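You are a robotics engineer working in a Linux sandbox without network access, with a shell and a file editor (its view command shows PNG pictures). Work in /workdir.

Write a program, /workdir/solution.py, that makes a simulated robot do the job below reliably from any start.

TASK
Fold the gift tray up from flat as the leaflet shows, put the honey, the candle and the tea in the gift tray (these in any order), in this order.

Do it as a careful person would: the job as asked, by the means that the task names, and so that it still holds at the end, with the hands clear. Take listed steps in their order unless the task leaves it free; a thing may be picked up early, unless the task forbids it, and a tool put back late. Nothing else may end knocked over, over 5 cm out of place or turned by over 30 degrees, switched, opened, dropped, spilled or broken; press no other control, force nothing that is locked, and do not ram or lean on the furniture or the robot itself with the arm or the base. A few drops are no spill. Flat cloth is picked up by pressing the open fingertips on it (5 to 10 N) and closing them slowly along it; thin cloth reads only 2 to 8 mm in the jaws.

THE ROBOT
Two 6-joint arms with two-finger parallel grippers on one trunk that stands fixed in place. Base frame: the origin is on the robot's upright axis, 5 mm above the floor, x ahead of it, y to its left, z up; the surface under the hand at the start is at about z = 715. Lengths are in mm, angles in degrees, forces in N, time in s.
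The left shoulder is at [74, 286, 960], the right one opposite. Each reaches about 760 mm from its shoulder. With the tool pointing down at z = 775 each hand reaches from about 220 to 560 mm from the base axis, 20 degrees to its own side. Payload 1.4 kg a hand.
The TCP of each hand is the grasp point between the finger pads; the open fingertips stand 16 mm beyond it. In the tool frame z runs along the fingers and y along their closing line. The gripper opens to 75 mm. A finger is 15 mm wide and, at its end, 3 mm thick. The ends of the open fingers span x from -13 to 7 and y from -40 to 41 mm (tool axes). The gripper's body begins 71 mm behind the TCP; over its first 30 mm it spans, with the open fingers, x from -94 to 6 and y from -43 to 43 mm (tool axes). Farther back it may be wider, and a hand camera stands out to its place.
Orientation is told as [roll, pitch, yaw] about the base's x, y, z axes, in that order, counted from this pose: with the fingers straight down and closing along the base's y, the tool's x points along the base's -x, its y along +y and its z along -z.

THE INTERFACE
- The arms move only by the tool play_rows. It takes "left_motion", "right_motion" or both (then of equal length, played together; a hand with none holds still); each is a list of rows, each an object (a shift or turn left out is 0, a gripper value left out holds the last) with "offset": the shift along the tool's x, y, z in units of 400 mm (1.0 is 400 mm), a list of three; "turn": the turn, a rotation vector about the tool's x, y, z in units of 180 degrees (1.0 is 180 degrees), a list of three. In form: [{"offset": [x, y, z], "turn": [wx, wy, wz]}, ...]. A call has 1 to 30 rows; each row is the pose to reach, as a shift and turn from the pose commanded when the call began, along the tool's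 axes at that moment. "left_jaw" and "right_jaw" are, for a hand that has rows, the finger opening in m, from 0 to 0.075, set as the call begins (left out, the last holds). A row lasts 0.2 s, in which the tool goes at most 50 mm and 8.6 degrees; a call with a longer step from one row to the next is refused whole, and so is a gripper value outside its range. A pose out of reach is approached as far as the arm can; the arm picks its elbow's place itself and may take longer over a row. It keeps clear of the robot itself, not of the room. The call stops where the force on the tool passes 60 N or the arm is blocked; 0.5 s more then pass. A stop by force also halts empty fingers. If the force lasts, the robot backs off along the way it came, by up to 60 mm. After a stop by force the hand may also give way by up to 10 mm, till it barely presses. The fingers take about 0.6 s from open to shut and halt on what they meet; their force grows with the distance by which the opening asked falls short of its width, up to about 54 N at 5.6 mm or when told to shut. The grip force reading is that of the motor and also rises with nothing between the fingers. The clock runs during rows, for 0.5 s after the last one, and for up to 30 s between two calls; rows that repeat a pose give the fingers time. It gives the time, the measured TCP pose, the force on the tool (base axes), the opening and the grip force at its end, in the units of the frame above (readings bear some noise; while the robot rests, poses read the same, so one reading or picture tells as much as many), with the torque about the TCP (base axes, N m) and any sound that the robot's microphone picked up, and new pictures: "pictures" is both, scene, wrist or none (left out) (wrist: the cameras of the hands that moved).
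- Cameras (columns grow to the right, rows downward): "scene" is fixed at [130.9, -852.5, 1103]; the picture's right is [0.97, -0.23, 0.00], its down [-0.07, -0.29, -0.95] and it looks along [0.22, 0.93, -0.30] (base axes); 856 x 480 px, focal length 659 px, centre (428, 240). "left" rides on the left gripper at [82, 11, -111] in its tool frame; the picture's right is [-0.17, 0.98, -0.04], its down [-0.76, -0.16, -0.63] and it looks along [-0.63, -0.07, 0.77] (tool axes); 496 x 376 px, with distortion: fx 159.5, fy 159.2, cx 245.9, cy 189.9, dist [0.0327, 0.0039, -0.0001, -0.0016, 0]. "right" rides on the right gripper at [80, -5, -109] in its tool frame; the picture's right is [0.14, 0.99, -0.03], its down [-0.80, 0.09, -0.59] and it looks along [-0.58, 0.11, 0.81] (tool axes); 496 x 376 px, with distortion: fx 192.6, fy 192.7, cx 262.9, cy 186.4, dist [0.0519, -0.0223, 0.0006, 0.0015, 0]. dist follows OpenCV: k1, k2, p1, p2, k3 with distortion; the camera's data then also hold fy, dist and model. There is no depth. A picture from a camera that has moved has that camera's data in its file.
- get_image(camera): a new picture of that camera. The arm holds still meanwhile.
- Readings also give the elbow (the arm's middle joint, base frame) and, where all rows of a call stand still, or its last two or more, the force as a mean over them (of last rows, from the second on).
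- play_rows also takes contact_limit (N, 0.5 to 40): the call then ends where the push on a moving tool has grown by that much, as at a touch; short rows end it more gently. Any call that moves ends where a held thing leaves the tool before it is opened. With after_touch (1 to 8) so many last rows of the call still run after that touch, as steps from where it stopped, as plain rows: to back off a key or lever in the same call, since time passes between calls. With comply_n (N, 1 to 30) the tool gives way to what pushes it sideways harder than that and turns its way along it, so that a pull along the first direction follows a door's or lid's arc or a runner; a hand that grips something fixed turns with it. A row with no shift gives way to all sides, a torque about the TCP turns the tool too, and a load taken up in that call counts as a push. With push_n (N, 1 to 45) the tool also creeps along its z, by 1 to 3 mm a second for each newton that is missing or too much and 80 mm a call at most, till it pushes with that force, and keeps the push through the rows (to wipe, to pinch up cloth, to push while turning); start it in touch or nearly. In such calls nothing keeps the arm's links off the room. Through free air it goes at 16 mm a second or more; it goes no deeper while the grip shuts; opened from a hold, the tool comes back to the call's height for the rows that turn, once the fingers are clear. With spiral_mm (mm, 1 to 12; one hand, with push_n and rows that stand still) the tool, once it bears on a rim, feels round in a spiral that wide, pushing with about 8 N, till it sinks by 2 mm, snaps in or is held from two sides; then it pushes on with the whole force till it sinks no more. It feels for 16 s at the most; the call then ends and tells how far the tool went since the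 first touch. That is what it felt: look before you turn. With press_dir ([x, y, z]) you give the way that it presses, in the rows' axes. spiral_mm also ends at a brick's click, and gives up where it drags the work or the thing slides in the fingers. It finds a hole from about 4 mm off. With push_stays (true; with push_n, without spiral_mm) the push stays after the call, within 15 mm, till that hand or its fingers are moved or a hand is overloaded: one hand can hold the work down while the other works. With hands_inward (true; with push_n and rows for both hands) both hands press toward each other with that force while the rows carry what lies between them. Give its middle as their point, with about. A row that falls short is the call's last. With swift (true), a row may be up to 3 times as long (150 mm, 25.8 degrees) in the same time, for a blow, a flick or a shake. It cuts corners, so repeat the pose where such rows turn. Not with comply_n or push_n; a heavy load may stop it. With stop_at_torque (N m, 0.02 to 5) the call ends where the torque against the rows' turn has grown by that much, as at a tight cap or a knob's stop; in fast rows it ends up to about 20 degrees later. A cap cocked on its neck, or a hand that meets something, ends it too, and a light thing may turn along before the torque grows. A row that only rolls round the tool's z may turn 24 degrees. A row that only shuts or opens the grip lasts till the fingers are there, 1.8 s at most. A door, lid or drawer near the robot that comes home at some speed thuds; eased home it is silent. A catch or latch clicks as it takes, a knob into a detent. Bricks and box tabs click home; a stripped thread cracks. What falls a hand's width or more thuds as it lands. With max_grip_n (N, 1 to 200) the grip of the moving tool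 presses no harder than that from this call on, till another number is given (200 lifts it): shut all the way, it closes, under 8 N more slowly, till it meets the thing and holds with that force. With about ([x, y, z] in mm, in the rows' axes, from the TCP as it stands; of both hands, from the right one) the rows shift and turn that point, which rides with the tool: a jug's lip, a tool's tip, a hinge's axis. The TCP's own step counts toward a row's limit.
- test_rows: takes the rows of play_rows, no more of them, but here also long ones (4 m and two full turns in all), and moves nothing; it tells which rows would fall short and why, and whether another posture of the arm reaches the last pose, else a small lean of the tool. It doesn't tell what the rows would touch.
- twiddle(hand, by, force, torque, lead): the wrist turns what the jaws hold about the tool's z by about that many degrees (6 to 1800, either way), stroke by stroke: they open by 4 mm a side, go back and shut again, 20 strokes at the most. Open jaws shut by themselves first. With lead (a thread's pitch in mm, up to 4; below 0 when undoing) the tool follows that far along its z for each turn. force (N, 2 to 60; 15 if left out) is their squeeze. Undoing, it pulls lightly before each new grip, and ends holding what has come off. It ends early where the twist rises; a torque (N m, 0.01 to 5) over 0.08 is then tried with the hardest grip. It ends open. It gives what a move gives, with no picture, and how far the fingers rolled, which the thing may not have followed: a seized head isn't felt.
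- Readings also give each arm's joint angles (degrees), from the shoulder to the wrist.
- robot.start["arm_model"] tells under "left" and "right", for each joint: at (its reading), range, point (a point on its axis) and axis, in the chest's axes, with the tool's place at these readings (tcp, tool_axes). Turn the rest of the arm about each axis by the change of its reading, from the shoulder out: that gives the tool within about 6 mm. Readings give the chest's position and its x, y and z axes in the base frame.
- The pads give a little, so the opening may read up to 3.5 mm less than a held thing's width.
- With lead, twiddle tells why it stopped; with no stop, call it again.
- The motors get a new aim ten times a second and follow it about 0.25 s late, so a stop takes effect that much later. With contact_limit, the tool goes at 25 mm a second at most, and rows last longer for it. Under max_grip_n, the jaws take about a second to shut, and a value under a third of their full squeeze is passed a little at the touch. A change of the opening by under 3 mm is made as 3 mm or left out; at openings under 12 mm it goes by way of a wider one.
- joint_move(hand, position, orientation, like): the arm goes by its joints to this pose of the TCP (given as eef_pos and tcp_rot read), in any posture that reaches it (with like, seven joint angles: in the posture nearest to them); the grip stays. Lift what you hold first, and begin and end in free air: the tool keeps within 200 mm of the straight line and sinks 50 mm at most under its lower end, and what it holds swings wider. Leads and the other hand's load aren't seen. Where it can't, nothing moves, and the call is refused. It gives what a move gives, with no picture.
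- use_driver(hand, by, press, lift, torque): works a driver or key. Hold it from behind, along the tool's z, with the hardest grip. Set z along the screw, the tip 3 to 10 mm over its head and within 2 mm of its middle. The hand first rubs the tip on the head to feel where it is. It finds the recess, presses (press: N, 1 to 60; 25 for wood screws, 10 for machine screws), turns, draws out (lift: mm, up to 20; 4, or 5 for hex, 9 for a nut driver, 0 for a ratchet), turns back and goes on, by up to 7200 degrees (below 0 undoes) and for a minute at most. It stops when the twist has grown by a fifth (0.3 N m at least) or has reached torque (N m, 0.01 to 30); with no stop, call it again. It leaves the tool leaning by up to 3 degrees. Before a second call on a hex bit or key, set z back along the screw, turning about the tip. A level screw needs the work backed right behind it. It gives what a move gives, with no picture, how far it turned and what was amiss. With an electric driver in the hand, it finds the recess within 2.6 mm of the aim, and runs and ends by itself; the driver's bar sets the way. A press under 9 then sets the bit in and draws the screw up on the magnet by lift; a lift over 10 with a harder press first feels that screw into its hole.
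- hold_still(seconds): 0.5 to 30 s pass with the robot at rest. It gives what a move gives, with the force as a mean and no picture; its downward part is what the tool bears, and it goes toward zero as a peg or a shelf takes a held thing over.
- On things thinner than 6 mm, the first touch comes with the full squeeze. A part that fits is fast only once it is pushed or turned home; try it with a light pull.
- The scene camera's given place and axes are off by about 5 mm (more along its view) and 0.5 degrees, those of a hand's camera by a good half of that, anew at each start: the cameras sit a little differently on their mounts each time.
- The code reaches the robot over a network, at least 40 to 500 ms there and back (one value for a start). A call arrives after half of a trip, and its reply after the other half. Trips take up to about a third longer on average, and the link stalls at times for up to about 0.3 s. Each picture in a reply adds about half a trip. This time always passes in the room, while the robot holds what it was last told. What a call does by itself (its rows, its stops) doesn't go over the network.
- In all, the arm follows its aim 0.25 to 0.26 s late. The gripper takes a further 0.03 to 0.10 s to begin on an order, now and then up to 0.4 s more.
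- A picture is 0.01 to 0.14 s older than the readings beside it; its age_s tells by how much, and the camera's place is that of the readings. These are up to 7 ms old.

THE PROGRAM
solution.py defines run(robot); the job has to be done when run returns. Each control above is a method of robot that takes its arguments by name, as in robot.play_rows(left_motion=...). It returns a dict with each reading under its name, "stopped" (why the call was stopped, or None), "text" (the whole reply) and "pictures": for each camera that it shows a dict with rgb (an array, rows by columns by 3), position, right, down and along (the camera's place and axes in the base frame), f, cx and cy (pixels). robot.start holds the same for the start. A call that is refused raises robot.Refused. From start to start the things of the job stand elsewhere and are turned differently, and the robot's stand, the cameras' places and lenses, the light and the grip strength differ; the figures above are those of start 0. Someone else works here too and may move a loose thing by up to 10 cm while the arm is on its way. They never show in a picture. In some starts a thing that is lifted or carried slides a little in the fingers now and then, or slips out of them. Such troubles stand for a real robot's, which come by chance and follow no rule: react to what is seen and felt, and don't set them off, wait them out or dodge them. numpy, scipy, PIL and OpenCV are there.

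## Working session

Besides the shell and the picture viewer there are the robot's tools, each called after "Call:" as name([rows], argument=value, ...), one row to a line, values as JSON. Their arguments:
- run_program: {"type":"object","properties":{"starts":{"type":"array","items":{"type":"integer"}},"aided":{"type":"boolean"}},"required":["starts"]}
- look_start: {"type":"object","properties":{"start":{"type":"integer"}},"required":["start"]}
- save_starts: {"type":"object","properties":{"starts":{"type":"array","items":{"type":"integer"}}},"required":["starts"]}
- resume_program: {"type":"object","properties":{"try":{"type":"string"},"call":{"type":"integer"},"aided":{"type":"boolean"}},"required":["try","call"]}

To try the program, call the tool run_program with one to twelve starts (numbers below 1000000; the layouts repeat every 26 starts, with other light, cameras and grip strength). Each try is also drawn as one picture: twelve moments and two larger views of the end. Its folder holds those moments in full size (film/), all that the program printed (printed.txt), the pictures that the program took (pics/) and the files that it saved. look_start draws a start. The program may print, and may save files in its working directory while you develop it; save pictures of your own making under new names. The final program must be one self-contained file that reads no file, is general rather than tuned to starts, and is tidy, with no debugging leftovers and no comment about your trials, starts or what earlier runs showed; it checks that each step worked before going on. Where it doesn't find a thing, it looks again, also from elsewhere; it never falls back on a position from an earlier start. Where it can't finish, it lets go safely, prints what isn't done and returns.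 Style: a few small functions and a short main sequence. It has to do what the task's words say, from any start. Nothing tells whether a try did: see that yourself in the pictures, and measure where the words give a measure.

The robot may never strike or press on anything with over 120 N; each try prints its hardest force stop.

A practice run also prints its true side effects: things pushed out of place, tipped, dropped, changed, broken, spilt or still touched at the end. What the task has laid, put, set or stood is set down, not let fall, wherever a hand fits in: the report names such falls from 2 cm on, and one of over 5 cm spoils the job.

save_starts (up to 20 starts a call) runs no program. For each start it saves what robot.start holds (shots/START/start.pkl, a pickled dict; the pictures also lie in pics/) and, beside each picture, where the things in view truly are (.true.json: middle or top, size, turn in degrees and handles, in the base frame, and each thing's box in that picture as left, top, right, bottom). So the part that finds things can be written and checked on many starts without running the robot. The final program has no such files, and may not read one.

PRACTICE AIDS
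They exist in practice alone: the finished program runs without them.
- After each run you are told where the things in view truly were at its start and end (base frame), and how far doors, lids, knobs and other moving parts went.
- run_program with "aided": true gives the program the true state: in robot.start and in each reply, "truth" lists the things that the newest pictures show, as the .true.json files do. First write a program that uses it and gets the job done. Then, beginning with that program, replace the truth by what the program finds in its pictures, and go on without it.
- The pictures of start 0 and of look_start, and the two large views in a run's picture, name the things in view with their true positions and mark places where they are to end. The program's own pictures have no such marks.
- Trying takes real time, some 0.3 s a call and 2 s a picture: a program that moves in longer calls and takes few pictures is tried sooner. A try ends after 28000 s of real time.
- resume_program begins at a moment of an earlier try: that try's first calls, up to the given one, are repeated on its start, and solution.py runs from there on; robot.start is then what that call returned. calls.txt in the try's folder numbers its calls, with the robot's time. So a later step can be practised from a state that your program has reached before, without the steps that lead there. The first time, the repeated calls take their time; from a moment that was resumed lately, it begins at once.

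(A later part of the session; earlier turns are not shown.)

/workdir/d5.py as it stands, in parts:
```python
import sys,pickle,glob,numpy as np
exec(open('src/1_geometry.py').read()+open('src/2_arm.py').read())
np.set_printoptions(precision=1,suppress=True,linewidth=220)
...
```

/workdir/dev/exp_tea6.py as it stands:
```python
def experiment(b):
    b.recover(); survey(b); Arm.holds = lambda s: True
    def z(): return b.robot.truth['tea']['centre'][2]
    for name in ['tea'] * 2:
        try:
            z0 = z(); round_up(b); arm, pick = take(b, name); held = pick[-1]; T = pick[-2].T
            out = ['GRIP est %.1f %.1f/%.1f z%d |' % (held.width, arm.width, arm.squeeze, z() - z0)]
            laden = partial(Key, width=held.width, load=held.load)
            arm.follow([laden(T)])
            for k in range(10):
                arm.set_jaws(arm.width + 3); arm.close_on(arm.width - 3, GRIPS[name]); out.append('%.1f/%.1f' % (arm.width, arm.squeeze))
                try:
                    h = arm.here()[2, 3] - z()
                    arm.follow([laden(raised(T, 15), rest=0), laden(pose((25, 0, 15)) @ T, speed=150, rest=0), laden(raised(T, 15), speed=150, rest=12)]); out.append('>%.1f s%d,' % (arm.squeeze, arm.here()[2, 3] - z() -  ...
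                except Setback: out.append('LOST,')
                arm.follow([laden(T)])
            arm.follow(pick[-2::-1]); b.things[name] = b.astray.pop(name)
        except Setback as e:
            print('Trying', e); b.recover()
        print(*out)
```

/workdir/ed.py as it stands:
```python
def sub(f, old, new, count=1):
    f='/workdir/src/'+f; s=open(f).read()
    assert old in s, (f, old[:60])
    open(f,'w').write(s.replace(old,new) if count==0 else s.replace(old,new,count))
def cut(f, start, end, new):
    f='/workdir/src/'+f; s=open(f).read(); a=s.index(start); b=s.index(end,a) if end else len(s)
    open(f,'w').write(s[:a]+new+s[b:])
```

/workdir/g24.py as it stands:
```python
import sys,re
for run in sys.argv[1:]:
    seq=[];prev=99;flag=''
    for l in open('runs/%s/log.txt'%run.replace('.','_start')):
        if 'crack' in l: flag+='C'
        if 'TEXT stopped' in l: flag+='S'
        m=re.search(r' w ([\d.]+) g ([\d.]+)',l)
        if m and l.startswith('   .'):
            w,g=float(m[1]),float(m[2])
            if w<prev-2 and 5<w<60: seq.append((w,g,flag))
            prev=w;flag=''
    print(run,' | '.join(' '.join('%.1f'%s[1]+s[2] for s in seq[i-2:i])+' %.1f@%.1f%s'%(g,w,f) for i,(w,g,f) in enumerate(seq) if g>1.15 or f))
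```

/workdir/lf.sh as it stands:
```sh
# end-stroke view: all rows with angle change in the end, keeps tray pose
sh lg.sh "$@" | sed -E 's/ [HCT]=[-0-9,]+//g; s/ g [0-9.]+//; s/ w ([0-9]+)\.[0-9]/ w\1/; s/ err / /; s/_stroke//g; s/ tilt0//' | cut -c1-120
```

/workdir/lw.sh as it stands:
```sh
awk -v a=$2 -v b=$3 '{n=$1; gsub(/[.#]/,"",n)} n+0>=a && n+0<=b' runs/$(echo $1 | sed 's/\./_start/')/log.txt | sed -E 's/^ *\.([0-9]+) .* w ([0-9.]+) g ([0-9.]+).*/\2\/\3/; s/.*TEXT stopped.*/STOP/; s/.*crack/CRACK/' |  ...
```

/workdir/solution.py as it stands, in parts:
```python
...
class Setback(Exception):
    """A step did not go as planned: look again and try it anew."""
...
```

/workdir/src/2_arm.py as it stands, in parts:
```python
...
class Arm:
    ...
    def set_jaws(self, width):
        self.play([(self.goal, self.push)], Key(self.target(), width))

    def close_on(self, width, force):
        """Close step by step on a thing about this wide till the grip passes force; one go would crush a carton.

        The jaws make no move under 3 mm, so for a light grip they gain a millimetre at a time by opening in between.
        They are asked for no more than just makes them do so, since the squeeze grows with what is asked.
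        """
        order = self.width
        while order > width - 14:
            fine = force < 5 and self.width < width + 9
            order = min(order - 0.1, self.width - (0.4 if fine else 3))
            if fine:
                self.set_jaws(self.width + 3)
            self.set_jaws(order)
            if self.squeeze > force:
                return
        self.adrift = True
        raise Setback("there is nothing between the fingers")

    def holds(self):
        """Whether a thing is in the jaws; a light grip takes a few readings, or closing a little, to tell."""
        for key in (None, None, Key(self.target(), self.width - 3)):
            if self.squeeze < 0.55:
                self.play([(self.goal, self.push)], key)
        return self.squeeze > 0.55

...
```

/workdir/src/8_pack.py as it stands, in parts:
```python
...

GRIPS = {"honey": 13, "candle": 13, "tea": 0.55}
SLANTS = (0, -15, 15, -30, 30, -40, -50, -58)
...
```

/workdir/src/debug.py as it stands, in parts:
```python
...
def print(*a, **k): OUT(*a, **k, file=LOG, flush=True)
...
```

```bash
cd /workdir && python3 - <<'E'
import pickle,collections,numpy as np
R=pickle.load(open('runs/126_start54/jaw.pkl','rb'))
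H=[r for r in R if r[0]=='hit' and r[3]==200]
print(sum(r[8] for r in R))
for r in sorted(H,key=lambda r:-r[2]):
    if r[6]>0.25 and r[6]<22: print('%.2f from %.1f (req %.2f) -> %.1f/%.1f moved %.1f'%(r[2],r[1],r[1]-r[2],r[5],r[6],r[1]-r[5]+r[6]/5.4), 'S'*r[7])
E
```

```text
1
42.98 from 48.5 (req 5.52) -> 42.8/2.0 moved 6.1 
40.09 from 46.0 (req 5.91) -> 41.0/5.4 moved 6.0 
39.93 from 47.3 (req 7.37) -> 39.7/1.8 moved 7.9 
39.86 from 45.4 (req 5.54) -> 39.7/1.5 moved 6.0 
39.77 from 47.3 (req 7.53) -> 39.7/1.6 moved 7.9 
39.75 from 46.9 (req 7.15) -> 41.0/5.1 moved 6.8 
39.74 from 46.5 (req 6.76) -> 39.7/0.8 moved 6.9 
39.73 from 48.3 (req 8.57) -> 39.7/2.2 moved 9.0 
39.63 from 47.1 (req 7.47) -> 39.1/10.9 moved 10.0 
39.59 from 46.4 (req 6.81) -> 39.7/2.2 moved 7.1 
39.54 from 46.4 (req 6.86) -> 41.6/12.9 moved 7.2 
39.39 from 49.4 (req 10.01) -> 39.7/1.2 moved 9.9 
39.36 from 46.4 (req 7.04) -> 39.7/2.4 moved 7.1 
39.32 from 46.4 (req 7.08) -> 40.5/5.7 moved 7.0 
39.25 from 47.1 (req 7.85) -> 39.5/2.0 moved 8.0 
39.19 from 46.7 (req 7.51) -> 39.3/4.2 moved 8.2 
39.17 from 46.0 (req 6.83) -> 39.5/1.7 moved 6.8 
39.07 from 47.7 (req 8.63) -> 39.3/4.5 moved 9.2 
39.06 from 48.8 (req 9.74) -> 39.5/3.4 moved 9.9 
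39.05 from 47.1 (req 8.05) -> 39.5/2.8 moved 8.1 
38.95 from 49.2 (req 10.25) -> 38.8/11.3 moved 12.5 
38.95 from 48.6 (req 9.65) -> 39.3/4.5 moved 10.1 
38.95 from 46.4 (req 7.45) -> 40.9/7.9 moved 7.0 
38.89 from 48.6 (req 9.71) -> 39.3/3.1 moved 9.9 
38.78 from 46.2 (req 7.42) -> 38.8/12.2 moved 9.7 
38.62 from 46.5 (req 7.88) -> 39.3/4.7 moved 8.1 
38.58 from 47.5 (req 8.92) -> 39.3/4.2 moved 9.0 
38.55 from 48.3 (req 9.75) -> 39.1/6.2 moved 10.3 
38.52 from 45.8 (req 7.28) -> 39.5/4.3 moved 7.1 
38.42 from 48.5 (req 10.08) -> 39.5/6.0 moved 10.1 
38.40 from 46.4 (req 8.00) -> 39.1/5.2 moved 8.3 
38.37 from 46.4 (req 8.03) -> 39.3/5.6 moved 8.1 
38.12 from 48.5 (req 10.38) -> 40.3/14.7 moved 10.9 
38.12 from 47.7 (req 9.58) -> 39.1/7.9 moved 10.1 
38.04 from 48.1 (req 10.06) -> 39.1/6.1 moved 10.1 
38.04 from 44.6 (req 6.56) -> 39.1/7.5 moved 6.9 
38.04 from 46.2 (req 8.16) -> 39.1/6.3 moved 8.3 
38.02 from 48.5 (req 10.48) -> 39.1/7.1 moved 10.7 S
38.01 from 48.3 (req 10.29) -> 40.3/15.0 moved 10.8 
38.00 from 47.3 (req 9.30) -> 40.1/9.0 moved 8.9 
38.00 from 45.4 (req 7.40) -> 39.1/7.3 moved 7.7 S
37.91 from 46.2 (req 8.29) -> 39.1/5.9 moved 8.2 
37.85 from 46.5 (req 8.65) -> 39.0/8.0 moved 9.0 
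37.79 from 45.2 (req 7.41) -> 39.1/7.2 moved 7.4 
37.77 from 46.2 (req 8.43) -> 39.1/7.5 moved 8.5 
37.70 from 46.9 (req 9.20) -> 39.1/6.7 moved 9.0 
37.69 from 49.2 (req 11.51) -> 39.1/7.4 moved 11.5 
37.67 from 47.7 (req 10.03) -> 39.0/8.0 moved 10.2 
37.65 from 45.6 (req 7.95) -> 39.1/8.0 moved 8.0 
37.57 from 49.0 (req 11.43) -> 39.0/7.7 moved 11.4 
37.56 from 48.6 (req 11.04) -> 39.1/7.8 moved 10.9 
37.56 from 47.5 (req 9.94) -> 39.0/8.1 moved 10.0 
37.51 from 45.4 (req 7.89) -> 39.1/10.0 moved 8.2 
37.47 from 47.7 (req 10.23) -> 39.1/8.0 moved 10.1 
37.45 from 46.7 (req 9.25) -> 39.1/7.1 moved 8.9 
37.44 from 46.2 (req 8.76) -> 39.0/9.9 moved 9.0 
37.35 from 47.3 (req 9.95) -> 39.0/8.4 moved 9.9 
37.30 from 48.1 (req 10.80) -> 39.0/10.5 moved 11.0 
37.28 from 48.6 (req 11.32) -> 38.6/12.6 moved 12.3 
37.20 from 45.6 (req 8.40) -> 39.1/7.8 moved 7.9 
37.04 from 46.2 (req 9.16) -> 39.0/9.5 moved 9.0 
37.01 from 47.5 (req 10.49) -> 38.8/12.3 moved 11.0 
```

```bash
cd /workdir && ls runs/131_start79 runs/123_start67 | head -30; grep GRIPS src_bak_0625/8_pack.py | head -1; grep -l -i crack runs/*/log.txt | while read f; do r=$(echo $f | sed -E 's#runs/([0-9]+)_start([0-9]+)/.*#\1.\2#'); n=$(grep -i crack $f | head -1 | awk '{print $1}' | tr -d '.#'); if [ ${r%.*} -ge 100 ]; then echo "$r $n: $(sh lw.sh $r $((n-9)) $((n+1)) 2>/dev/null | cut -c1-200)"; fi; done 2>/dev/null
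```

```text
runs/123_start67:
calls.txt
film
film.png
pics
printed.txt
solution.py

runs/131_start79:
calls.txt
film
film.png
pics
printed.txt
solution.py
GRIPS = {"honey": 13, "candle": 13, "tea": 1.15}
102.43 690: #681 track (379,125,-1) d[ 1.  57.7/4.0 57.7/4.3 57.7/5.5 57.7/5.2 57.7/5.6 58.4/8.5 71.4/0.0 71.4/0.1 CRACK 28.0/48.5 #691 track (377,121,-3) d[ 2.9 
124.67 665: 62.9/0.1 59.0/0.0 55.9/0.0 52.0/0.2 48.9/0.1 46.0/0.0 42.9/0.1 39.8/0.0 37.2/1.5 CRACK STOP 34.1/0.1 34.1/0.1 
125.18 287: 45.5/0.0 42.6/0.1 45.5/0.1 40.2/7.6 40.2/8.3 40.2/7.6 45.3/0.0 41.4/1.2 44.4/0.0 CRACK STOP 40.0/0.0 40.0/0.0 
125.67 362: 41.1/0.1 36.1/6.7 36.1/6.4 36.1/6.4 41.1/0.1 37.2/1.2 40.3/0.2 STOP 35.4/7.3 35.4/7.3 39.5/0.2 CRACK STOP 35.1/0.0 35.1/0.0 
125.7 347: 42.0/0.1 STOP 42.2/0.2 42.2/0.2 40.9/0.1 37.4/2.3 40.4/0.1 36.7/6.2 39.7/0.0 36.2/8.7 36.2/8.6 CRACK 35.2/9.3 
127.18 123: 57.5/0.3 60.5/0.0 56.8/2.0 59.8/0.1 62.8/0.0 58.9/0.0 61.9/0.0 57.7/0.0 60.7/0.1 CRACK 57.0/0.0 60.0/0.1 
127.67 224: 35.9/3.3 39.8/0.1 42.9/0.1 39.0/0.1 41.9/0.0 38.0/0.1 40.8/0.1 36.9/0.2 39.8/0.1 CRACK 35.6/0.1 38.5/0.1 
132.79 717: 49.4/0.1 45.6/0.0 48.6/0.0 44.6/0.1 47.5/0.0 43.5/0.1 46.4/0.0 42.7/0.7 45.6/0.0 CRACK STOP 41.6/0.0 41.6/0.0 44.8/0.1 
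133.79 J: J 47.5>47.5/0.1(1.3) J 50.5>50.5/0.0(1.6) J 46.5>46.4/0.1(1.0) J 49.4>49.4/0.1(1.5) J 45.4>45.6/0.1(1.3) J 48.6>48.6/0.0(1.0) J 44.6>44.6/0.1(1.5) J 47.6>47.5/0.1(1.6) J 43.5>43.5/0.0(1.5) J 46.5>46.4
138.79 624: 47.8/0.1 43.7/0.0 46.7/0.0 42.9/0.0 45.9/0.0 42.9/0.0 45.9/0.0 42.9/0.1 45.9/0.1 CRACK 41.9/0.0 44.8/0.1 
141.85 661: 45.6/0.1 42.6/0.0 45.6/0.1 41.4/0.2 44.5/0.0 41.4/0.1 44.5/0.0 40.7/1.1 43.7/0.1 CRACK STOP 39.1/0.0 39.1/0.0 42.2/0.0 
142.67 307: 42.1/0.1 39.0/0.1 42.1/0.1 38.0/0.1 41.1/0.0 38.0/0.0 41.1/0.0 37.2/0.4 40.3/0.1 CRACK 36.4/0.0 39.5/0.2 
```

```bash
cd /workdir && PYTHONPATH=. python3 - <<'E'
from ed import *
cut('2_arm.py','    def close_on','    def holds','''    def close_on(self, width, force):
        """Close step by step on a thing about this wide till the grip passes force; one go would crush a carton.

        The jaws move by whole millimetres, three at least, so for a light grip they gain one at a time by opening in
        between. They are asked for a little less than they will go: if they end short of an order, they snap at it.
        """
        order = self.width
        while order > width - 14:
            if force < 5 and self.width < width + 11:
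                self.set_jaws(self.width + 3)
                order = min(order - 0.1, np.clip(order - 1, self.width - 3.75, self.width - 3.55))
            else:
                order = min(order - 0.1, self.width - 3)
            self.set_jaws(order)
            if self.squeeze > force:
                return
        self.adrift = True
        raise Setback("there is nothing between the fingers")

''')
sub('8_pack.py','"tea": 0.55','"tea": 1.9')
E
sed -n '/def close_on/,/def settle/p' src/2_arm.py; sed -i 's/arm.set_jaws(arm.width + 3); arm.close_on(arm.width - 3, GRIPS\[name\])/arm.set_jaws(arm.width + 4); arm.close_on(arm.width - 4, GRIPS[name])/' dev/exp_tea6.py; cat mk.sh; head -3 runs/142_start67/log.txt | cut -c1-200; sh mk.sh 1 "" dev/exp_tea6.py; tail -25 solution.py | head -30; diff <(sed -n '1,100000p' solution.py) runs/142_start67/solution.py | head -40
```

```text
    def close_on(self, width, force):
        """Close step by step on a thing about this wide till the grip passes force; one go would crush a carton.

        The jaws move by whole millimetres, three at least, so for a light grip they gain one at a time by opening in
        between. They are asked for a little less than they will go: if they end short of an order, they snap at it.
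        """
        order = self.width
        while order > width - 14:
            if force < 5 and self.width < width + 11:
                self.set_jaws(self.width + 3)
                order = min(order - 0.1, np.clip(order - 1, self.width - 3.75, self.width - 3.55))
            else:
                order = min(order - 0.1, self.width - 3)
            self.set_jaws(order)
            if self.squeeze > force:
                return
        self.adrift = True
        raise Setback("there is nothing between the fingers")

    def holds(self):
        """Whether a thing is in the jaws; a light grip takes a few readings, or closing a little, to tell."""
        for key in (None, None, Key(self.target(), self.width - 3)):
            if self.squeeze < 0.55:
                self.play([(self.goal, self.push)], key)
        return self.squeeze > 0.55

    def settle(self):
# usage: mk.sh [HELP(0/1)] [RESUME] [experiment file] ; mk.sh final
cd /workdir
cat src/[1-9]_*.py > solution.py
[ "$1" = final ] && exit
printf '\n\nHELP = %s; RESUME = "%s"\n' "${1:-0}" "$2" >> solution.py
cat src/state.py src/debug.py $3 >> solution.py
python3 -c "import solution"
   .2 l [-66 104 213] err [0 0 0] F [-1  0  1] w 74.9 g 0.0 (394,14,-36) z-9 tilt0 
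   .4 l [-66 104 213] err [0 0 0] F [-1  0  0] w 74.9 g 0.0 (394,14,-36) z-9 tilt0 
   .7 r [ -31 -178  187] err [0 0 0] F [1 0 0] w 74.9 g 0.1 (394,14,-36) z-9 tilt0 
        experiment(Bench(spy)) if 'experiment' in globals() else main(spy)
    except Exception:
        print(traceback.format_exc())
    pickle.dump(RECORD, open('record.pkl', 'wb')); pickle.dump(DATA, open('data.pkl', 'wb')); print('END calls', spy.n, 'time', spy.time, 'cpu %d' % (time.process_time() - t0))
    OUT(''.join([l[:150].rstrip() + '\n' for l in open('log.txt') if l.startswith(('Trying', 'Done', 'Not done', 'END')) or 'BAD' in l or 'Error' in l][-8:]))
def experiment(b):
    b.recover(); survey(b); Arm.holds = lambda s: True
    def z(): return b.robot.truth['tea']['centre'][2]
    for name in ['tea'] * 2:
        try:
            z0 = z(); round_up(b); arm, pick = take(b, name); held = pick[-1]; T = pick[-2].T
            out = ['GRIP est %.1f %.1f/%.1f z%d |' % (held.width, arm.width, arm.squeeze, z() - z0)]
            laden = partial(Key, width=held.width, load=held.load)
            arm.follow([laden(T)])
            for k in range(10):
                arm.set_jaws(arm.width + 4); arm.close_on(arm.width - 4, GRIPS[name]); out.append('%.1f/%.1f' % (arm.width, arm.squeeze))
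                try:
                    h = arm.here()[2, 3] - z()
                    arm.follow([laden(raised(T, 15), rest=0), laden(pose((25, 0, 15)) @ T, speed=150, rest=0), laden(raised(T, 15), speed=150, rest=12)]); out.append('>%.1f s%d,' % (arm.squeeze, arm.here()[2, 3] - z() - h))
                except Setback: out.append('LOST,')
                arm.follow([laden(T)])
            arm.follow(pick[-2::-1]); b.things[name] = b.astray.pop(name)
        except Setback as e:
            print('Trying', e); b.recover()
        print(*out)
316,317c316,317
<         The jaws move by whole millimetres, three at least, so for a light grip they gain one at a time by opening in
<         between. They are asked for a little less than they will go: if they end short of an order, they snap at it.
---
>         The jaws make no move under 3 mm, so for a light grip they gain a millimetre at a time by opening in between.
>         They are asked for no more than just makes them do so, since the squeeze grows with what is asked.
321c321,323
<             if force < 5 and self.width < width + 11:
---
>             fine = force < 5 and self.width < width + 9
>             order = min(order - 0.1, self.width - (0.4 if fine else 3))
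>             if fine:
323,325d324
<                 order = min(order - 0.1, np.clip(order - 1, self.width - 3.75, self.width - 3.55))
<             else:
<                 order = min(order - 0.1, self.width - 3)
1581c1580
< GRIPS = {"honey": 13, "candle": 13, "tea": 1.9}
---
> GRIPS = {"honey": 13, "candle": 13, "tea": 0.55}
1752c1751
< HELP = 1; RESUME = ""
---
> HELP = 0; RESUME = ""
1873c1872
<                 arm.set_jaws(arm.width + 4); arm.close_on(arm.width - 4, GRIPS[name]); out.append('%.1f/%.1f' % (arm.width, arm.squeeze))
---
>                 arm.set_jaws(arm.width + 3); arm.close_on(arm.width - 3, GRIPS[name]); out.append('%.1f/%.1f' % (arm.width, arm.squeeze))
```

```bash
cd /workdir && sh mk.sh 0 "" dev/exp_tea6.py
```

```text
(no output)
```

Call:
run_program(starts=[85,81,79,67], aided=true)

```text
start 85: the program ran to its end; ended at 659 s after 388 calls; force stops 0; side effects: none; picture: runs/143_start85/film.png
truly, at the start (base frame, mm): gift tray middle [457.0, 69.0, 728.0], turned -84.0 degrees; honey middle [421.0, 461.0, 755.0], turned -155.0 degrees; gift tray inside top [461.0, 70.0, 729.0], turned -84.0 degrees; candle middle [599.0, -89.0, 759.0], turned -139.0 degrees; tea middle [526.0, -249.0, 763.0], turned 121.0 degrees; gift tray right front ear middle [379.0, -69.0, 728.0], turned to 0.0 degrees (shut 90.0, open 0.0); gift tray front wall middle [365.0, 60.0, 728.0], turned to 0.0 degrees (shut 90.0, open 0.0); gift tray right outer wall middle [470.0, -60.0, 728.0], turned to 0.0 degrees (shut 90.0, open 0.0); gift tray right wall top middle [473.0, -90.0, 728.0], turned to 0.0 degrees (shut 90.0, open 0.0); gift tray right inner wall middle [476.0, -119.0, 728.0], turned to 0.0 degrees (shut 90.0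, open 0.0); gift tray left front ear middle [353.0, 189.0, 728.0], turned to 0.0 degrees (shut 90.0, open 0.0); gift tray left outer wall middle [445.0, 199.0, 728.0], turned to 0.0 degrees (shut 90.0, open 0.0); gift tray left wall top middle [442.0, 228.0, 728.0], turned to 0.0 degrees (shut 90.0, open 0.0); gift tray left inner wall middle [439.0, 258.0, 728.0], turned to 0.0 degrees (shut 90.0, open 0.0); gift tray right back ear middle [561.0, -51.0, 728.0], turned to 0.0 degrees (shut 90.0, open 0.0); gift tray back wall middle [550.0, 78.0, 728.0], turned to 0.0 degrees (shut 90.0, open 0.0)
truly, at the end (base frame, mm): gift tray middle [457.0, 69.0, 728.0], turned -84.0 degrees; honey middle [421.0, 461.0, 755.0], turned -155.0 degrees; gift tray inside top [461.0, 70.0, 729.0], turned -84.0 degrees; candle middle [599.0, -89.0, 759.0], turned -139.0 degrees; tea middle [523.0, -249.0, 763.0], turned 121.0 degrees; gift tray right inner wall middle [476.0, -119.0, 728.0], turned to 0.0 degrees (shut 90.0, open 0.0); gift tray right wall top middle [473.0, -90.0, 728.0], turned to 0.0 degrees (shut 90.0, open 0.0); gift tray right outer wall middle [470.0, -60.0, 728.0], turned to 0.0 degrees (shut 90.0, open 0.0); gift tray right back ear middle [561.0, -51.0, 728.0], turned to 0.0 degrees (shut 90.0, open 0.0); gift tray left front ear middle [353.0, 189.0, 728.0], turned to 0.0 degrees (shut 90.0, open 0.0); gift tray left inner wall middle [439.0, 258.0, 728.0], turned to 0.0 degrees (shut 90.0, open 0.0); gift tray right front ear middle [379.0, -69.0, 728.0], turned to 0.0 degrees (shut 90.0, open 0.0); gift tray left wall top middle [442.0, 228.0, 728.0], turned to 0.0 degrees (shut 90.0, open 0.0); gift tray left outer wall middle [445.0, 199.0, 728.0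], turned to 0.0 degrees (shut 90.0, open 0.0); gift tray left back ear middle [536.0, 207.0, 728.0], turned to 0.0 degrees (shut 90.0, open 0.0); gift tray back wall middle [550.0, 78.0, 728.0], turned to 0.0 degrees (shut 90.0, open 0.0)
truly, parts that move: gift tray right front ear turns from 90 (shut) to 0 (open) degrees: 0 at the start, 0 to 0 on the way, 0 at the end; gift tray front wall turns from 90 (shut) to 0 (open) degrees: 0 at the start, 0 to 0 on the way, 0 at the end; gift tray right outer wall turns from 90 (shut) to 0 (open) degrees: 0 at the start, 0 to 0 on the way, 0 at the end; gift tray right wall top turns from 90 (shut) to 0 (open) degrees: 0 at the start, 0 to 0 on the way, 0 at the end; gift tray right inner wall turns from 90 (shut) to 0 (open) degrees: 0 at the start, 0 to 0 on the way, 0 at the end; gift tray left front ear turns from 90 (shut) to 0 (open) degrees: 0 at the start, 0 to 0 on the way, 0 at the end; gift tray left outer wall turns from 90 (shut) to 0 (open) degrees: 0 at the start, 0 to 0 on the way, 0 at the end; gift tray left wall top turns from 90 (shut) to 0 (open) degrees: 0 at the start, 0 to 0 on the way, 0 at the end
END calls 388 time 658.5 cpu 31

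start 81: the program ran to its end; ended at 641 s after 387 calls; force stops 0; side effects: none; picture: runs/143_start81/film.png
truly, at the start (base frame, mm): gift tray middle [402.0, 82.0, 723.0], turned -91.0 degrees; honey middle [306.0, 379.0, 752.0], turned 153.0 degrees; gift tray inside top [406.0, 81.0, 724.0], turned -91.0 degrees; candle middle [257.0, -237.0, 755.0], turned 4.0 degrees; tea middle [458.0, -184.0, 761.0], turned -30.0 degrees; gift tray right front ear middle [309.0, -47.0, 723.0], turned to 0.0 degrees (shut 90.0, open 0.0); gift tray left front ear middle [312.0, 212.0, 723.0], turned to 0.0 degrees (shut 90.0, open 0.0); gift tray front wall middle [309.0, 83.0, 723.0], turned to 0.0 degrees (shut 90.0, open 0.0); gift tray left outer wall middle [404.0, 212.0, 723.0], turned to 0.0 degrees (shut 90.0, open 0.0); gift tray right outer wall middle [401.0, -48.0, 723.0], turned to 0.0 degrees (shut 90.0, open 0.0); gift tray right wall top middle [400.0, -78.0, 723.0], turned to 0.0 degrees (shut 90.0, open 0.0); gift tray left wall top middle [405.0, 241.0, 723.0], turned to 0.0 degrees (shut 90.0, open 0.0); gift tray right inner wall middle [400.0, -108.0, 723.0], turned to 0.0 degrees (shut 90.0, open 0.0); gift tray left inner wall middle [405.0, 271.0, 723.0], turned to 0.0 degrees (shut 90.0, open 0.0); gift tray left back ear middle [496.0, 210.0, 723.0], turned to 0.0 degrees (shut 90.0, open 0.0); gift tray back wall middle [495.0, 80.0, 723.0], turned to 0.0 degrees (shut 90.0, open 0.0)
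truly, at the end (base frame, mm): gift tray middle [402.0, 82.0, 723.0], turned -91.0 degrees; honey middle [306.0, 379.0, 752.0], turned 153.0 degrees; gift tray inside top [406.0, 81.0, 724.0], turned -91.0 degrees; candle middle [257.0, -237.0, 755.0], turned 4.0 degrees; tea middle [454.0, -182.0, 761.0], turned -29.0 degrees; gift tray right inner wall middle [400.0, -108.0, 723.0], turned to 0.0 degrees (shut 90.0, open 0.0); gift tray right wall top middle [400.0, -78.0, 723.0], turned to 0.0 degrees (shut 90.0, open 0.0); gift tray right back ear middle [492.0, -49.0, 723.0], turned to 0.0 degrees (shut 90.0, open 0.0); gift tray right outer wall middle [401.0, -48.0, 723.0], turned to 0.0 degrees (shut 90.0, open 0.0); gift tray right front ear middle [309.0, -47.0, 723.0], turned to 0.0 degrees (shut 90.0, open 0.0); gift tray left inner wall middle [405.0, 271.0, 723.0], turned to 0.0 degrees (shut 90.0, open 0.0); gift tray left front ear middle [312.0, 212.0, 723.0], turned to 0.0 degrees (shut 90.0, open 0.0); gift tray left wall top middle [405.0, 241.0, 723.0], turned to 0.0 degrees (shut 90.0, open 0.0); gift tray left outer wall middle [404.0, 212.0, 723.0], turned to 0.0 degrees (shut 90.0, open 0.0); leaflet middle [645.0, 34.0, 841.0], turned -91.0 degrees; gift tray back wall middle [495.0, 80.0, 723.0], turned to 0.0 degrees (shut 90.0, open 0.0)
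truly, parts that move: gift tray right front ear turns from 90 (shut) to 0 (open) degrees: 0 at the start, 0 to 0 on the way, 0 at the end; gift tray left front ear turns from 90 (shut) to 0 (open) degrees: 0 at the start, 0 to 0 on the way, 0 at the end; gift tray front wall turns from 90 (shut) to 0 (open) degrees: 0 at the start, 0 to 0 on the way, 0 at the end; gift tray left outer wall turns from 90 (shut) to 0 (open) degrees: 0 at the start, 0 to 0 on the way, 0 at the end; gift tray right outer wall turns from 90 (shut) to 0 (open) degrees: 0 at the start, 0 to 0 on the way, 0 at the end; gift tray right wall top turns from 90 (shut) to 0 (open) degrees: 0 at the start, 0 to 0 on the way, 0 at the end; gift tray left wall top turns from 90 (shut) to 0 (open) degrees: 0 at the start, 0 to 0 on the way, 0 at the end; gift tray right inner wall turns from 90 (shut) to 0 (open) degrees: 0 at the start, 0 to 0 on the way, 0 at the end
END calls 387 time 641.0 cpu 23

start 79: the program ran to its end; ended at 620 s after 377 calls; force stops 0; side effects: none; picture: runs/143_start79/film.png
truly, at the start (base frame, mm): gift tray middle [331.0, 6.0, 728.0], turned -126.0 degrees; honey middle [536.0, 274.0, 757.0], turned 123.0 degrees; gift tray inside top [334.0, 3.0, 729.0], turned -126.0 degrees; candle middle [203.0, -351.0, 762.0], turned 82.0 degrees; tea middle [441.0, -353.0, 762.0], turned 138.0 degrees; gift tray right back ear middle [328.0, -153.0, 728.0], turned to 0.0 degrees (shut 90.0, open 0.0); gift tray front wall middle [256.0, 61.0, 728.0], turned to 0.0 degrees (shut 90.0, open 0.0); gift tray right wall top middle [236.0, -123.0, 728.0], turned to 0.0 degrees (shut 90.0, open 0.0); gift tray right outer wall middle [254.0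, -99.0, 728.0], turned to 0.0 degrees (shut 90.0, open 0.0); gift tray right inner wall middle [219.0, -147.0, 728.0], turned to 0.0 degrees (shut 90.0, open 0.0); gift tray left front ear middle [333.0, 164.0, 728.0], turned to 0.0 degrees (shut 90.0, open 0.0); gift tray back wall middle [406.0, -50.0, 728.0], turned to 0.0 degrees (shut 90.0, open 0.0); gift tray right front ear middle [180.0, -44.0, 728.0], turned to 0.0 degrees (shut 90.0, open 0.0); gift tray left outer wall middle [408.0, 110.0, 728.0], turned to 0.0 degrees (shut 90.0, open 0.0); gift tray left wall top middle [425.0, 134.0, 728.0], turned to 0.0 degrees (shut 90.0, open 0.0); gift tray left inner wall middle [443.0, 158.0, 728.0], turned to 0.0 degrees (shut 90.0, open 0.0)
truly, at the end (base frame, mm): gift tray middle [331.0, 6.0, 728.0], turned -126.0 degrees; honey middle [536.0, 274.0, 757.0], turned 123.0 degrees; gift tray inside top [334.0, 3.0, 729.0], turned -126.0 degrees; candle middle [203.0, -351.0, 762.0], turned 82.0 degrees; tea middle [430.0, -345.0, 762.0], turned 138.0 degrees; gift tray right back ear middle [328.0, -153.0, 728.0], turned to 0.0 degrees (shut 90.0, open 0.0); gift tray left front ear middle [333.0, 164.0, 728.0], turned to 0.0 degrees (shut 90.0, open 0.0); gift tray left inner wall middle [443.0, 158.0, 728.0], turned to 0.0 degrees (shut 90.0, open 0.0); gift tray left wall top middle [425.0, 134.0, 728.0], turned to 0.0 degrees (shut 90.0, open 0.0); gift tray right inner wall middle [219.0, -147.0, 728.0], turned to 0.0 degrees (shut 90.0, open 0.0); gift tray right wall top middle [236.0, -123.0, 728.0], turned to 0.0 degrees (shut 90.0, open 0.0); gift tray back wall middle [406.0, -50.0, 728.0], turned to 0.0 degrees (shut 90.0, open 0.0); gift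 tray left outer wall middle [408.0, 110.0, 728.0], turned to 0.0 degrees (shut 90.0, open 0.0); gift tray right outer wall middle [254.0, -99.0, 728.0], turned to 0.0 degrees (shut 90.0, open 0.0); gift tray front wall middle [256.0, 61.0, 728.0], turned to 0.0 degrees (shut 90.0, open 0.0); gift tray left back ear middle [481.0, 56.0, 728.0], turned to 0.0 degrees (shut 90.0, open 0.0)
truly, parts that move: gift tray right back ear turns from 90 (shut) to 0 (open) degrees: 0 at the start, 0 to 0 on the way, 0 at the end; gift tray front wall turns from 90 (shut) to 0 (open) degrees: 0 at the start, 0 to 0 on the way, 0 at the end; gift tray right wall top turns from 90 (shut) to 0 (open) degrees: 0 at the start, 0 to 0 on the way, 0 at the end; gift tray right outer wall turns from 90 (shut) to 0 (open) degrees: 0 at the start, 0 to 0 on the way, 0 at the end; gift tray right inner wall turns from 90 (shut) to 0 (open) degrees: 0 at the start, 0 to 0 on the way, 0 at the end; gift tray left front ear turns from 90 (shut) to 0 (open) degrees: 0 at the start, 0 to 0 on the way, 0 at the end; gift tray back wall turns from 90 (shut) to 0 (open) degrees: 0 at the start, 0 to 0 on the way, 0 at the end; gift tray right front ear turns from 90 (shut) to 0 (open) degrees: 0 at the start, 0 to 0 on the way, 0 at the end
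END calls 377 time 619.4 cpu 31

start 67: the program ran to its end; ended at 618 s after 392 calls; force stops 0; side effects: none; picture: runs/143_start67/film.png
truly, at the start (base frame, mm): gift tray middle [394.0, 14.0, 712.0], turned 54.0 degrees; honey middle [486.0, 307.0, 742.0], turned 12.0 degrees; gift tray inside top [391.0, 17.0, 714.0], turned 54.0 degrees; candle middle [384.0, -331.0, 744.0], turned 59.0 degrees; tea middle [428.0, -244.0, 746.0], turned 23.0 degrees; gift tray left front ear middle [391.0, -145.0, 712.0], turned to 0.0 degrees (shut 90.0, open 0.0); gift tray left inner wall middle [282.0, -138.0, 712.0], turned to 0.0 degrees (shut 90.0, open 0.0); gift tray left wall top middle [299.0, -115.0, 712.0], turned to 0.0 degrees (shut 90.0, open 0.0); gift tray left outer wall middle [317.0, -91.0, 712.0], turned to 0.0 degrees (shut 90.0, open 0.0); gift tray back wall middle [319.0, 69.0, 712.0], turned to 0.0 degrees (shut 90.0, open 0.0); gift tray right back ear middle [396.0, 173.0, 712.0], turned to 0.0 degrees (shut 90.0, open 0.0); gift tray left back ear middle [243.0, -36.0, 712.0], turned to 0.0 degrees (shut 90.0, open 0.0); gift tray front wall middle [469.0, -41.0, 712.0], turned to 0.0 degrees (shut 90.0, open 0.0); gift tray right outer wall middle [471.0, 119.0, 712.0], turned to 0.0 degrees (shut 90.0, open 0.0); gift tray right wall top middle [488.0, 143.0, 712.0], turned to 0.0 degrees (shut 90.0, open 0.0); gift tray right inner wall middle [506.0, 167.0, 712.0], turned to 0.0 degrees (shut 90.0, open 0.0)
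truly, at the end (base frame, mm): gift tray middle [394.0, 14.0, 712.0], turned 54.0 degrees; honey middle [486.0, 307.0, 742.0], turned 12.0 degrees; gift tray inside top [391.0, 17.0, 714.0], turned 54.0 degrees; candle middle [384.0, -331.0, 744.0], turned 59.0 degrees; tea middle [414.0, -246.0, 746.0], turned 20.0 degrees; gift tray left front ear middle [391.0, -145.0, 712.0], turned to 0.0 degrees (shut 90.0, open 0.0); gift tray left inner wall middle [282.0, -138.0, 712.0], turned to 0.0 degrees (shut 90.0, open 0.0); gift tray left wall top middle [299.0, -115.0, 712.0], turned to 0.0 degrees (shut 90.0, open 0.0); gift tray left outer wall middle [317.0, -91.0, 712.0], turned to 0.0 degrees (shut 90.0, open 0.0); gift tray front wall middle [469.0, -41.0, 712.0], turned to 0.0 degrees (shut 90.0, open 0.0); gift tray right back ear middle [396.0, 173.0, 712.0], turned to 0.0 degrees (shut 90.0, open 0.0); gift tray left back ear middle [243.0, -36.0, 712.0], turned to 0.0 degrees (shut 90.0, open 0.0); gift tray back wall middle [319.0, 69.0, 712.0], turned to 0.0 degrees (shut 90.0, open 0.0); gift tray right inner wall middle [506.0, 167.0, 712.0], turned to 0.0 degrees (shut 90.0, open 0.0); gift tray right wall top middle [488.0, 143.0, 712.0], turned to 0.0 degrees (shut 90.0, open 0.0); gift tray right outer wall middle [471.0, 119.0, 712.0], turned to 0.0 degrees (shut 90.0, open 0.0)
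truly, parts that move: gift tray left front ear turns from 90 (shut) to 0 (open) degrees: 0 at the start, 0 to 0 on the way, 0 at the end; gift tray left inner wall turns from 90 (shut) to 0 (open) degrees: 0 at the start, 0 to 0 on the way, 0 at the end; gift tray left wall top turns from 90 (shut) to 0 (open) degrees: 0 at the start, 0 to 0 on the way, 0 at the end; gift tray left outer wall turns from 90 (shut) to 0 (open) degrees: 0 at the start, 0 to 0 on the way, 0 at the end; gift tray back wall turns from 90 (shut) to 0 (open) degrees: 0 at the start, 0 to 0 on the way, 0 at the end; gift tray right back ear turns from 90 (shut) to 0 (open) degrees: 0 at the start, 0 to 0 on the way, 0 at the end; gift tray left back ear turns from 90 (shut) to 0 (open) degrees: 0 at the start, 0 to 0 on the way, 0 at the end; gift tray front wall turns from 90 (shut) to 0 (open) degrees: 0 at the start, 0 to 0 on the way, 0 at the end
END calls 392 time 618.0 cpu 34
```

```bash
cd /workdir && grep -h GRIP runs/143_*/log.txt | sed -E 's/[0-9.]+\///g; s/ >[0-9.]+//g'; python3 g24.py 143.67 143.81 | cut -c1-600
```

```text
GRIP est 39.7 3.1 z79 | 3.2 s0, 3.5 s0, 2.5 s0, 3.3 s0, 2.0 s0, 2.5 s0, 3.0 s0, 3.7 s0, 2.8 s0, 2.9 s0,
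GRIP est 39.7 2.3 z85 | 2.9 s0, 2.3 s0, 2.3 s0, 2.2 s0, 2.1 s0, 3.3 s0, 4.1 s0, 4.0 s0, 2.7 s1, 3.3 s0,
GRIP est 40.1 2.7 z85 | 3.3 s0, 3.8 s0, 3.4 s0, 4.2 s0, 2.2 s0, 3.4 s0, 3.4 s0, 3.1 s0, 3.5 s0, 3.8 s0,
GRIP est 40.1 2.0 z82 | 2.5 s0, 2.0 s0, 2.8 s0, 3.3 s0, 3.6 s0, 3.4 s0, 2.6 s0, 3.0 s0, 3.5 s0, 2.6 s0,
GRIP est 40.9 3.1 z80 | 3.4 s1, 3.0 s1, 4.0 s2, 3.5 s1, 3.9 s0, 3.7 s1, 3.9 s1, 3.6 s1, 3.6 s1, 3.2 s1,
GRIP est 40.9 3.8 z83 | 3.1 s1, 3.5 s1, 2.2 s1, 2.9 s0, 4.1 s1, 3.6 s2, 3.5 s1, 2.0 s1, 3.0 s1, 3.7 s1,
GRIP est 39.9 2.3 z83 | 3.4 s1, 2.0 s1, 2.9 s1, 2.1 s1, 2.8 s1, 2.9 s1, 3.4 s1, 3.4 s1, 2.3 s1, 3.0 s1,
GRIP est 39.9 2.7 z85 | 3.2 s0, 2.8 s1, 2.2 s1, 2.9 s1, 2.9 s1, 2.0 s1, 2.9 s1, 3.1 s1, 2.1 s0, 2.5 s1,
143.67 0.0 0.1 1.4@37.4 | 0.1 1.4 3.5@36.9 | 0.1 0.1 1.7@37.2 | 0.1 1.7 3.2@36.7 | 0.0 0.2 1.9@36.9 | 0.2 1.9 3.5@36.7 | 0.1 0.2 2.5@36.9 | 0.0 0.0 1.4@37.2 | 0.0 1.4 3.3@36.7 | 0.1 0.1 2.0@37.2 | 0.0 0.8 2.5@36.7 | 0.1 0.0 1.4@36.9 | 0.0 1.4 3.0@36.7 | 0.1 0.0 1.9@36.9 | 0.0 1.9 3.7@36.7 | 0.0 0.5 2.8@37.2S | 0.0 1.1 2.9@36.7 | 0.0 0.1 2.3@37.2 | 0.1 1.1 2.9@36.7 | 0.1 0.1 2.3@37.2 | 0.1 0.1 2.3@37.4 | 0.2 1.1 2.2@36.9 | 0.0 0.1 2.1@37.2 | 0.0 1.0 3.3@36.9 | 0.0 0.1 1.6@37.2 | 0.1 1.6 4.1@36.9 | 0.1 0.0 1.7@36.9 | 0.0 1.7 4.0@36.7 | 0.0 0.1 2.7@36.9 | 0.1 0.8 3.3@36.9
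143.81 0.3 0.5 3.3@42.6 | 0.0 0.0 1.6@42.9 | 0.0 1.6 3.4@42.6 | 0.1 0.1 1.8@42.9 | 0.1 1.8 3.0@42.6 | 0.2 0.2 1.7@42.9 | 0.2 1.7 4.0@42.6 | 0.3 0.1 1.3@42.9 | 0.1 1.3 3.5@42.6 | 0.0 0.1 1.5@42.9 | 0.1 1.5 3.9@42.6 | 0.1 0.4 1.4@42.9 | 0.4 1.4 3.7@42.6 | 0.0 0.0 1.3@42.9 | 0.0 1.3 3.9@42.6 | 0.0 0.0 1.5@42.9 | 0.0 1.5 3.6@42.6 | 0.1 0.0 1.5@42.9 | 0.0 1.5 3.6@42.6 | 0.1 0.0 1.9@42.9 | 0.0 1.9 3.2@42.6 | 0.0 0.7 3.8@42.6 | 0.4 0.1 1.7@42.9 | 0.1 1.7 3.1@42.6 | 0.1 0.0 1.2@42.9 | 0.0 1.2 3.5@42.6 | 0.1 0.0 2.2@43.2 | 0.1 0.4 2.9@42.6 | 0.1 0.9 4.1@42.6 | 0.1 0.0 1.3@42.9 | 0.0 1.3 3.6@42.6 | 0.0 
```

```bash
cd /workdir && cp -r src src_bak_1110; cat lq.sh lg.sh lr.sh; sh lq.sh 141.89 440 480 | cut -c1-210; cat src/debug.py | head -120
```

```text
sh lg.sh $1 $2 ${3:-9999} | sed -E 's/ \([-0-9,]+\)//; s/ err / /; s/ [LR][FB]E=[0-9]+//g; s/\.[0-9] / /g; s/\.[0-9]$//; s/; the commanded.*//; s/ [lr] \[/ [/' | cut -c1-110
# usage: lg.sh run from to  (prints log lines between call numbers, dropping unchanged angles)
python3 - "$@" <<'P'
import sys,glob,re
f=sorted(glob.glob('/workdir/runs/%s*/log.txt'%sys.argv[1].replace('.','_start')))[0]; a,b=int(sys.argv[2]),int(sys.argv[3]); last={}; n=0
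for l in open(f):
    if 'stops so far' in l or not (l.startswith(('#','   .','Try','Done','Not','END','cal','err','   honey','   candle','   tea')) or 'Error' in l): continue
    l=l.rstrip().replace('np.int64','').replace('np.float64','').replace('array',''); m=re.match(r'\s*[.#](\d+)',l)
    if m: n=int(m.group(1))
    if l.startswith('   .'):
        def r(m):
            k,v=m.groups(); same=last.get(k)==v; last[k]=v; return '' if same else m.group(0)
        l=re.sub(r' ([A-Z]+)=([-,\d]+)',r,l)
    elif ' track ' in l: l=re.sub(r' [A-Z]+=-?\d+[+-][0-3]\b','',l)
    if a<=n<=b: print(re.sub(r' +',' ',l).replace('[ ','[')[:190])
P
sh lq.sh "$@" | grep -E '[LR][OTI]=|TEXT|PLAN|Trying' | grep -v track | sed -E 's/\] \[[-0-9 ]+\]/]/' | cut -c1-100
 .440 [79 -1 14] [0 -1 -1] F [0 1 -2] w 61 g 0
 .441 [79 -2 5] [0 -2 -1] F [-1 1 1] w 61 g 0
 .442 [79 -3 4] [0 -3 -2] F [1 -2 6] w 61 g 0
 .443 [79 -5 5] [0 -5 -1] F [0 0 13] w 61 g 0
 .444 [74 -4 7] [0 -4 2] F [5 -2 8] w 52 g 0
 .445 [69 -4 6] [0 -4 2] F [5 -4 9] w 41 g 0
 .446 [66 -4 5] [1 -4 2] F [5 -3 9] w 33 g 0
 .447 [61 -3 5] [0 -3 2] F [4 -2 8] w 20 g 0 BW=91
 .448 [63 0 3] [-3 0 0] F [-2 2 12] w 35 g 0 BW=88
 .449 [65 3 6] [-1 3 0] F [2 -2 -1] w 35 g 0
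 .450 [75 1 18] [1 1 1] F [-4 3 1] w 49 g 0
 .451 [74 1 87] [1 1 0] F [0 1 -2] w 49 g 0
#452 track d[-1. 1 2.9] -0 tilt0
#452 t1042 STEP left outer
#452 t1042 PLAN 1 r hold_stroke [] + 0 l nudge_stroke ['left outer', -10, 90, 0, 8]
 .453 [-147 346 201] [-3 -1 0] F [3 0 1] w 49 g 0
 .454 [1 -61 92] [1 1 -1] F [-2 -3 0] w 0 g 45
#455 track d[1. 0 3. ] 0 tilt0
 .456 [1 -61 91] [1 1 -2] F [-2 -3 1] w 0 g 45
 .457 [-2 -64 9] [-2 -2 -1] F [0 -1 2] w 0 g 44
 .458 [0 -61 10] [0 1 0] F [1 0 -1] w 0 g 45
 .459 [0 -62 10] [0 0 0] F [2 2 0] w 0 g 44
 .460 [-1 -63 0] [-1 -1 -1] F [0 0 1] w 0 g 45
 .461 [-1 -62 0] [-1 0 -1] F [0 2 8] w 0 g 45
 .462 [-2 -61 0] [-2 1 -1] F [0 1 35] w 0 g 45
 .463 [-1 -58 1] [-1 4 0] F [0 -4 34] w 0 g 45
 .464 [-9 224 91] [1 0 -1] F [-4 1 0] w 0 g 44
#465 track d[-6 0 0.2] -0 tilt0
 .466 [-12 225 89] [-2 0 -3] F [4 0 0] w 0 g 45
 .467 [-12 226 7] [-2 1 0] F [0 0 2] w 0 g 45 BW=87
 .468 [-12 226 6] [-2 1 -2] F [3 -1 -1] w 0 g 44
 .469 [-12 226 6] [-2 1 -2] F [-1 0 -1] w 0 g 45
 .470 [-8 225 9] [3 0 1] F [0 0 -2] w 0 g 45
 .471 [-13 224 -5] [-3 -1 -5] F [0 -1 4] w 0 g 44
 .472 [-12 211 -3] [-2 -7 -2] F [-3 13 1] w 0 g 45 LI=1
 .473 [-11 161 63] [-1 -6 -11] F [3 2 1] w 0 g 45 LO=4 LT=64 LI=13
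 .474 [-8 171 100] [2 2 1] F [-1 0 -1] w 0 g 45 LT=32
 .475 [-8 248 112] [2 0 1] F [0 -1 -2] w 0 g 45
#476 track d[-5 4 0.4] 0 tilt0 LT=32-32 LI=0+32
#476 t1092 STEP left outer
#476 t1092 PLAN 1 l grip_stroke ['front wall', 0, -90, 0]
 .477 [-136 353 204] [-2 0 0] F [3 1 0] w 0 g 45
 .478 [7 -61 4] [0 -1 0] F [0 0 -2] w 0 g 45
 .479 [11 -59 95] [4 1 1] F [-1 1 -2] w 0 g 45
 .480 [24 -320 203] [-2 -1 0] F [2 1 1] w 0 g 45

LOG = open('log.txt', 'w'); OUT = print
def print(*a, **k): OUT(*a, **k, file=LOG, flush=True)
class Spy:
    def __init__(s, robot):
        s.robot = robot; s.start = robot.start; s.Refused = robot.Refused; s.n = 0; s.truth = {}; s.note(robot.start)
    def note(s, r):
        s.truth.update({t['name'].replace('gift tray ', ''): t for t in r.get('truth') or []}); s.last = r; s.time = r.get('time', getattr(s, 'time', 0))
        for line in r.get('text', '').split('\n'):
            if not line.startswith(('time', 'left_', 'right_', 'chest', 'taken', 'left joints', 'right joints', 'stops so far')): print('#%d TEXT' % s.n, line)
    def __getattr__(s, name):
        def call(**kw):
            s.n += 1; r = getattr(s.robot, name)(**kw); s.note(r); return r
        return call
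def wrap(name, after=None, before=None, owner=None):
    f = getattr(owner, name) if owner else globals()[name]
    def g(*a, **k):
        x = before(*a, **k) if before else None; r = None
        try:
            r = f(*a, **k); return r
        finally:
            if after: after(r, x, *a, **k)
    setattr(owner, name, g) if owner else globals().__setitem__(name, g)
RECORD = []
def on_view(r, x, b, camera, near=None, load=None):
    p = b.robot.last['pictures'][camera]; cv2.imwrite('v%04d.png' % b.robot.n, np.ascontiguousarray(p['rgb'][..., ::-1]))
    RECORD.append(dict(n=b.robot.n, camera=camera, picture={k: v for k, v in p.items() if k != 'rgb'}, state=freeze(b), truth=dict(b.robot.truth), load=load and vars(load), by=[f.name for f in traceback.extract_stack()[-6:] if f.name not in ('g', 'on_view')]))
def on_track(r, x, b, arm, worked=None, load=None):
    T = b.robot.truth; RECORD[-1]['worked'] = worked
    if not T: return print('#%d track' % b.robot.n, P(b.tray.T), ' '.join('%s=%d' % (short(n), a) for n, a in b.tray.angles.items() if a))
    print('#%d track' % b.robot.n, tray_report(b.tray, T)); t = true_tray(T); t.T = GAUGE @ t.T
    if HELP and (distance(t.T, b.tray.T) > 10 or max(abs(t.angles[n] - b.tray.angles[n]) for n in PANELS if 'top' not in n and 'inner' not in n) > 12): print('#%d BAD' % b.robot.n); b.tray = t
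def on_survey(r, x, b):
    T = b.robot.truth
    for a in b.arms: print('error', a.error)
    if T:
        print('#%d survey' % b.robot.n, tray_report(b.tray, T), b.tray.facing * true_tray(T).facing)
        GAUGE[:3, 3] = (b.tray.T - true_tray(T).T)[:3, 3]
        for n in GRIPS:
            if n in b.things: print('  ', item_report(b.things[n], T, n))
def on_refit(r, x, b, view, name):
    RECORD[-1]['item'] = name; print('#%d refit' % b.robot.n, name in b.things, item_report({**b.things, **b.astray}[name], b.robot.truth, name))
def on_round(r, x, b):
    for n in x: print('#%d found' % b.robot.n, n in b.things and item_report(b.things[n], b.robot.truth, n), n in b.things and b.things[n].T[2, 2])
def on_perform(b, plan, worked=None):
    print('#%d t%d PLAN' % (b.robot.n, b.robot.time), ' + '.join('%.1f %s %s %s' % (c, a.name[0], s.func.__name__, [x for x in s.args if np.size(x) < 4]) for c, a, s in plan))
DATA = []
def on_play(r, x, arm, track, key=None):
    DATA.append(dict(n=arm.robot.n, side=arm.side, q=arm.q, cmd=inverse(arm.side, arm.sent), goal=arm.goal, motor=arm.motor, push=arm.push, sense=arm.sense, F=arm.reply.get(arm.name + '_mean force', arm.reply[arm.name + '_force']), M=arm.reply[arm.name + '_torque'], J=arm.reply[arm.name + '_joint angles'], w=arm.width, tray=BENCH[0].tray.T))
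    W = inv(BENCH[0].tray.T); p, g = (W @ arm.here())[:3, 3], (W @ arm.target())[:3, 3]; T = arm.robot.truth
    print('   .%d' % arm.robot.n, arm.name[0], p.round().astype(int), 'err', (p - g).round().astype(int), 'F', (W[:3, :3] @ arm.reply[arm.name + '_force']).round().astype(int), 'w', arm.width, 'g', arm.reply[arm.name + '_gripper_force'],
          P(true_tray(T).T) + (' z%d tilt%d ' % (dz, T['gift tray']['tilt']) if abs(dz := (GAUGE @ true_tray(T).T - BENCH[0].tray.T)[2, 3]) > 4 or T['gift tray']['tilt'] > 1 else ' ') + ' '.join('%s=%d' % (short(n), a) for n, a in true_tray(T).angles.items() if abs(a) > 1) + ''.join(' %s=%s' % (n[0].upper(), ','.join('%d' % round(v) for v in [*apply(W @ GAUGE, T[n]['centre']) - (0, 0, T[n]['size'][2] / 2), T[n]['tilt']])) for n in GRIPS if n in T and min(BENCH[0].tabs.values()) > 1) if 'gift tray' in T else '')
STEPS = []
def on_step(b, *a):
    STEPS.append((a[-1], round(b.tray.angles.get(a[-1], 0) / 8)))
    if HELP and a[-1] != 'pack' and STEPS.count(STEPS[-1]) > 3 + 2 * ('outer' in a[-1]): raise RuntimeError('stuck')
    pickle.dump((freeze(b), b.robot.n, b.robot.truth), open('s%d.pkl' % b.robot.n, 'wb')); print('#%d t%d STEP' % (b.robot.n, b.robot.time), a[-1])
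wrap('view', on_view, owner=Bench); wrap('track', on_track); wrap('survey', on_survey); wrap('refit', on_refit); wrap('perform', before=on_perform); wrap('play', on_play, owner=Arm)
wrap('work', before=on_step); wrap('pack_next', before=lambda b: on_step(b, 'pack')); wrap('round_up', on_round, lambda b: list(b.astray))
wrap('calibrate', lambda r, x, b, s: print('cal %d rms %.2f' % (len(s), r)))
BENCH = []; wrap('__init__', lambda r, x, b, robot: BENCH.append(b), owner=Bench)
main = run
def run(robot):
    spy = Spy(robot); t0 = time.process_time()
    try:
        if RESUME:
            d, spy.n, truth = pickle.load(open('/workdir/runs/%s.pkl' % RESUME, 'rb')); spy.truth = {**truth, **spy.truth}
            def init(b, robot):
                vars(b).update(vars(thaw(robot, d))); BENCH.append(b)
                for a in b.arms: a.note(robot.start)
            Bench.__init__ = init
        experiment(Bench(spy)) if 'experiment' in globals() else main(spy)
    except Exception:
        print(traceback.format_exc())
    pickle.dump(RECORD, open('record.pkl', 'wb')); pickle.dump(DATA, open('data.pkl', 'wb')); print('END calls', spy.n, 'time', spy.time, 'cpu %d' % (time.process_time() - t0))
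    OUT(''.join([l[:150].rstrip() + '\n' for l in open('log.txt') if l.startswith(('Trying', 'Done', 'Not done', 'END')) or 'BAD' in l or 'Error' in l][-8:]))
```

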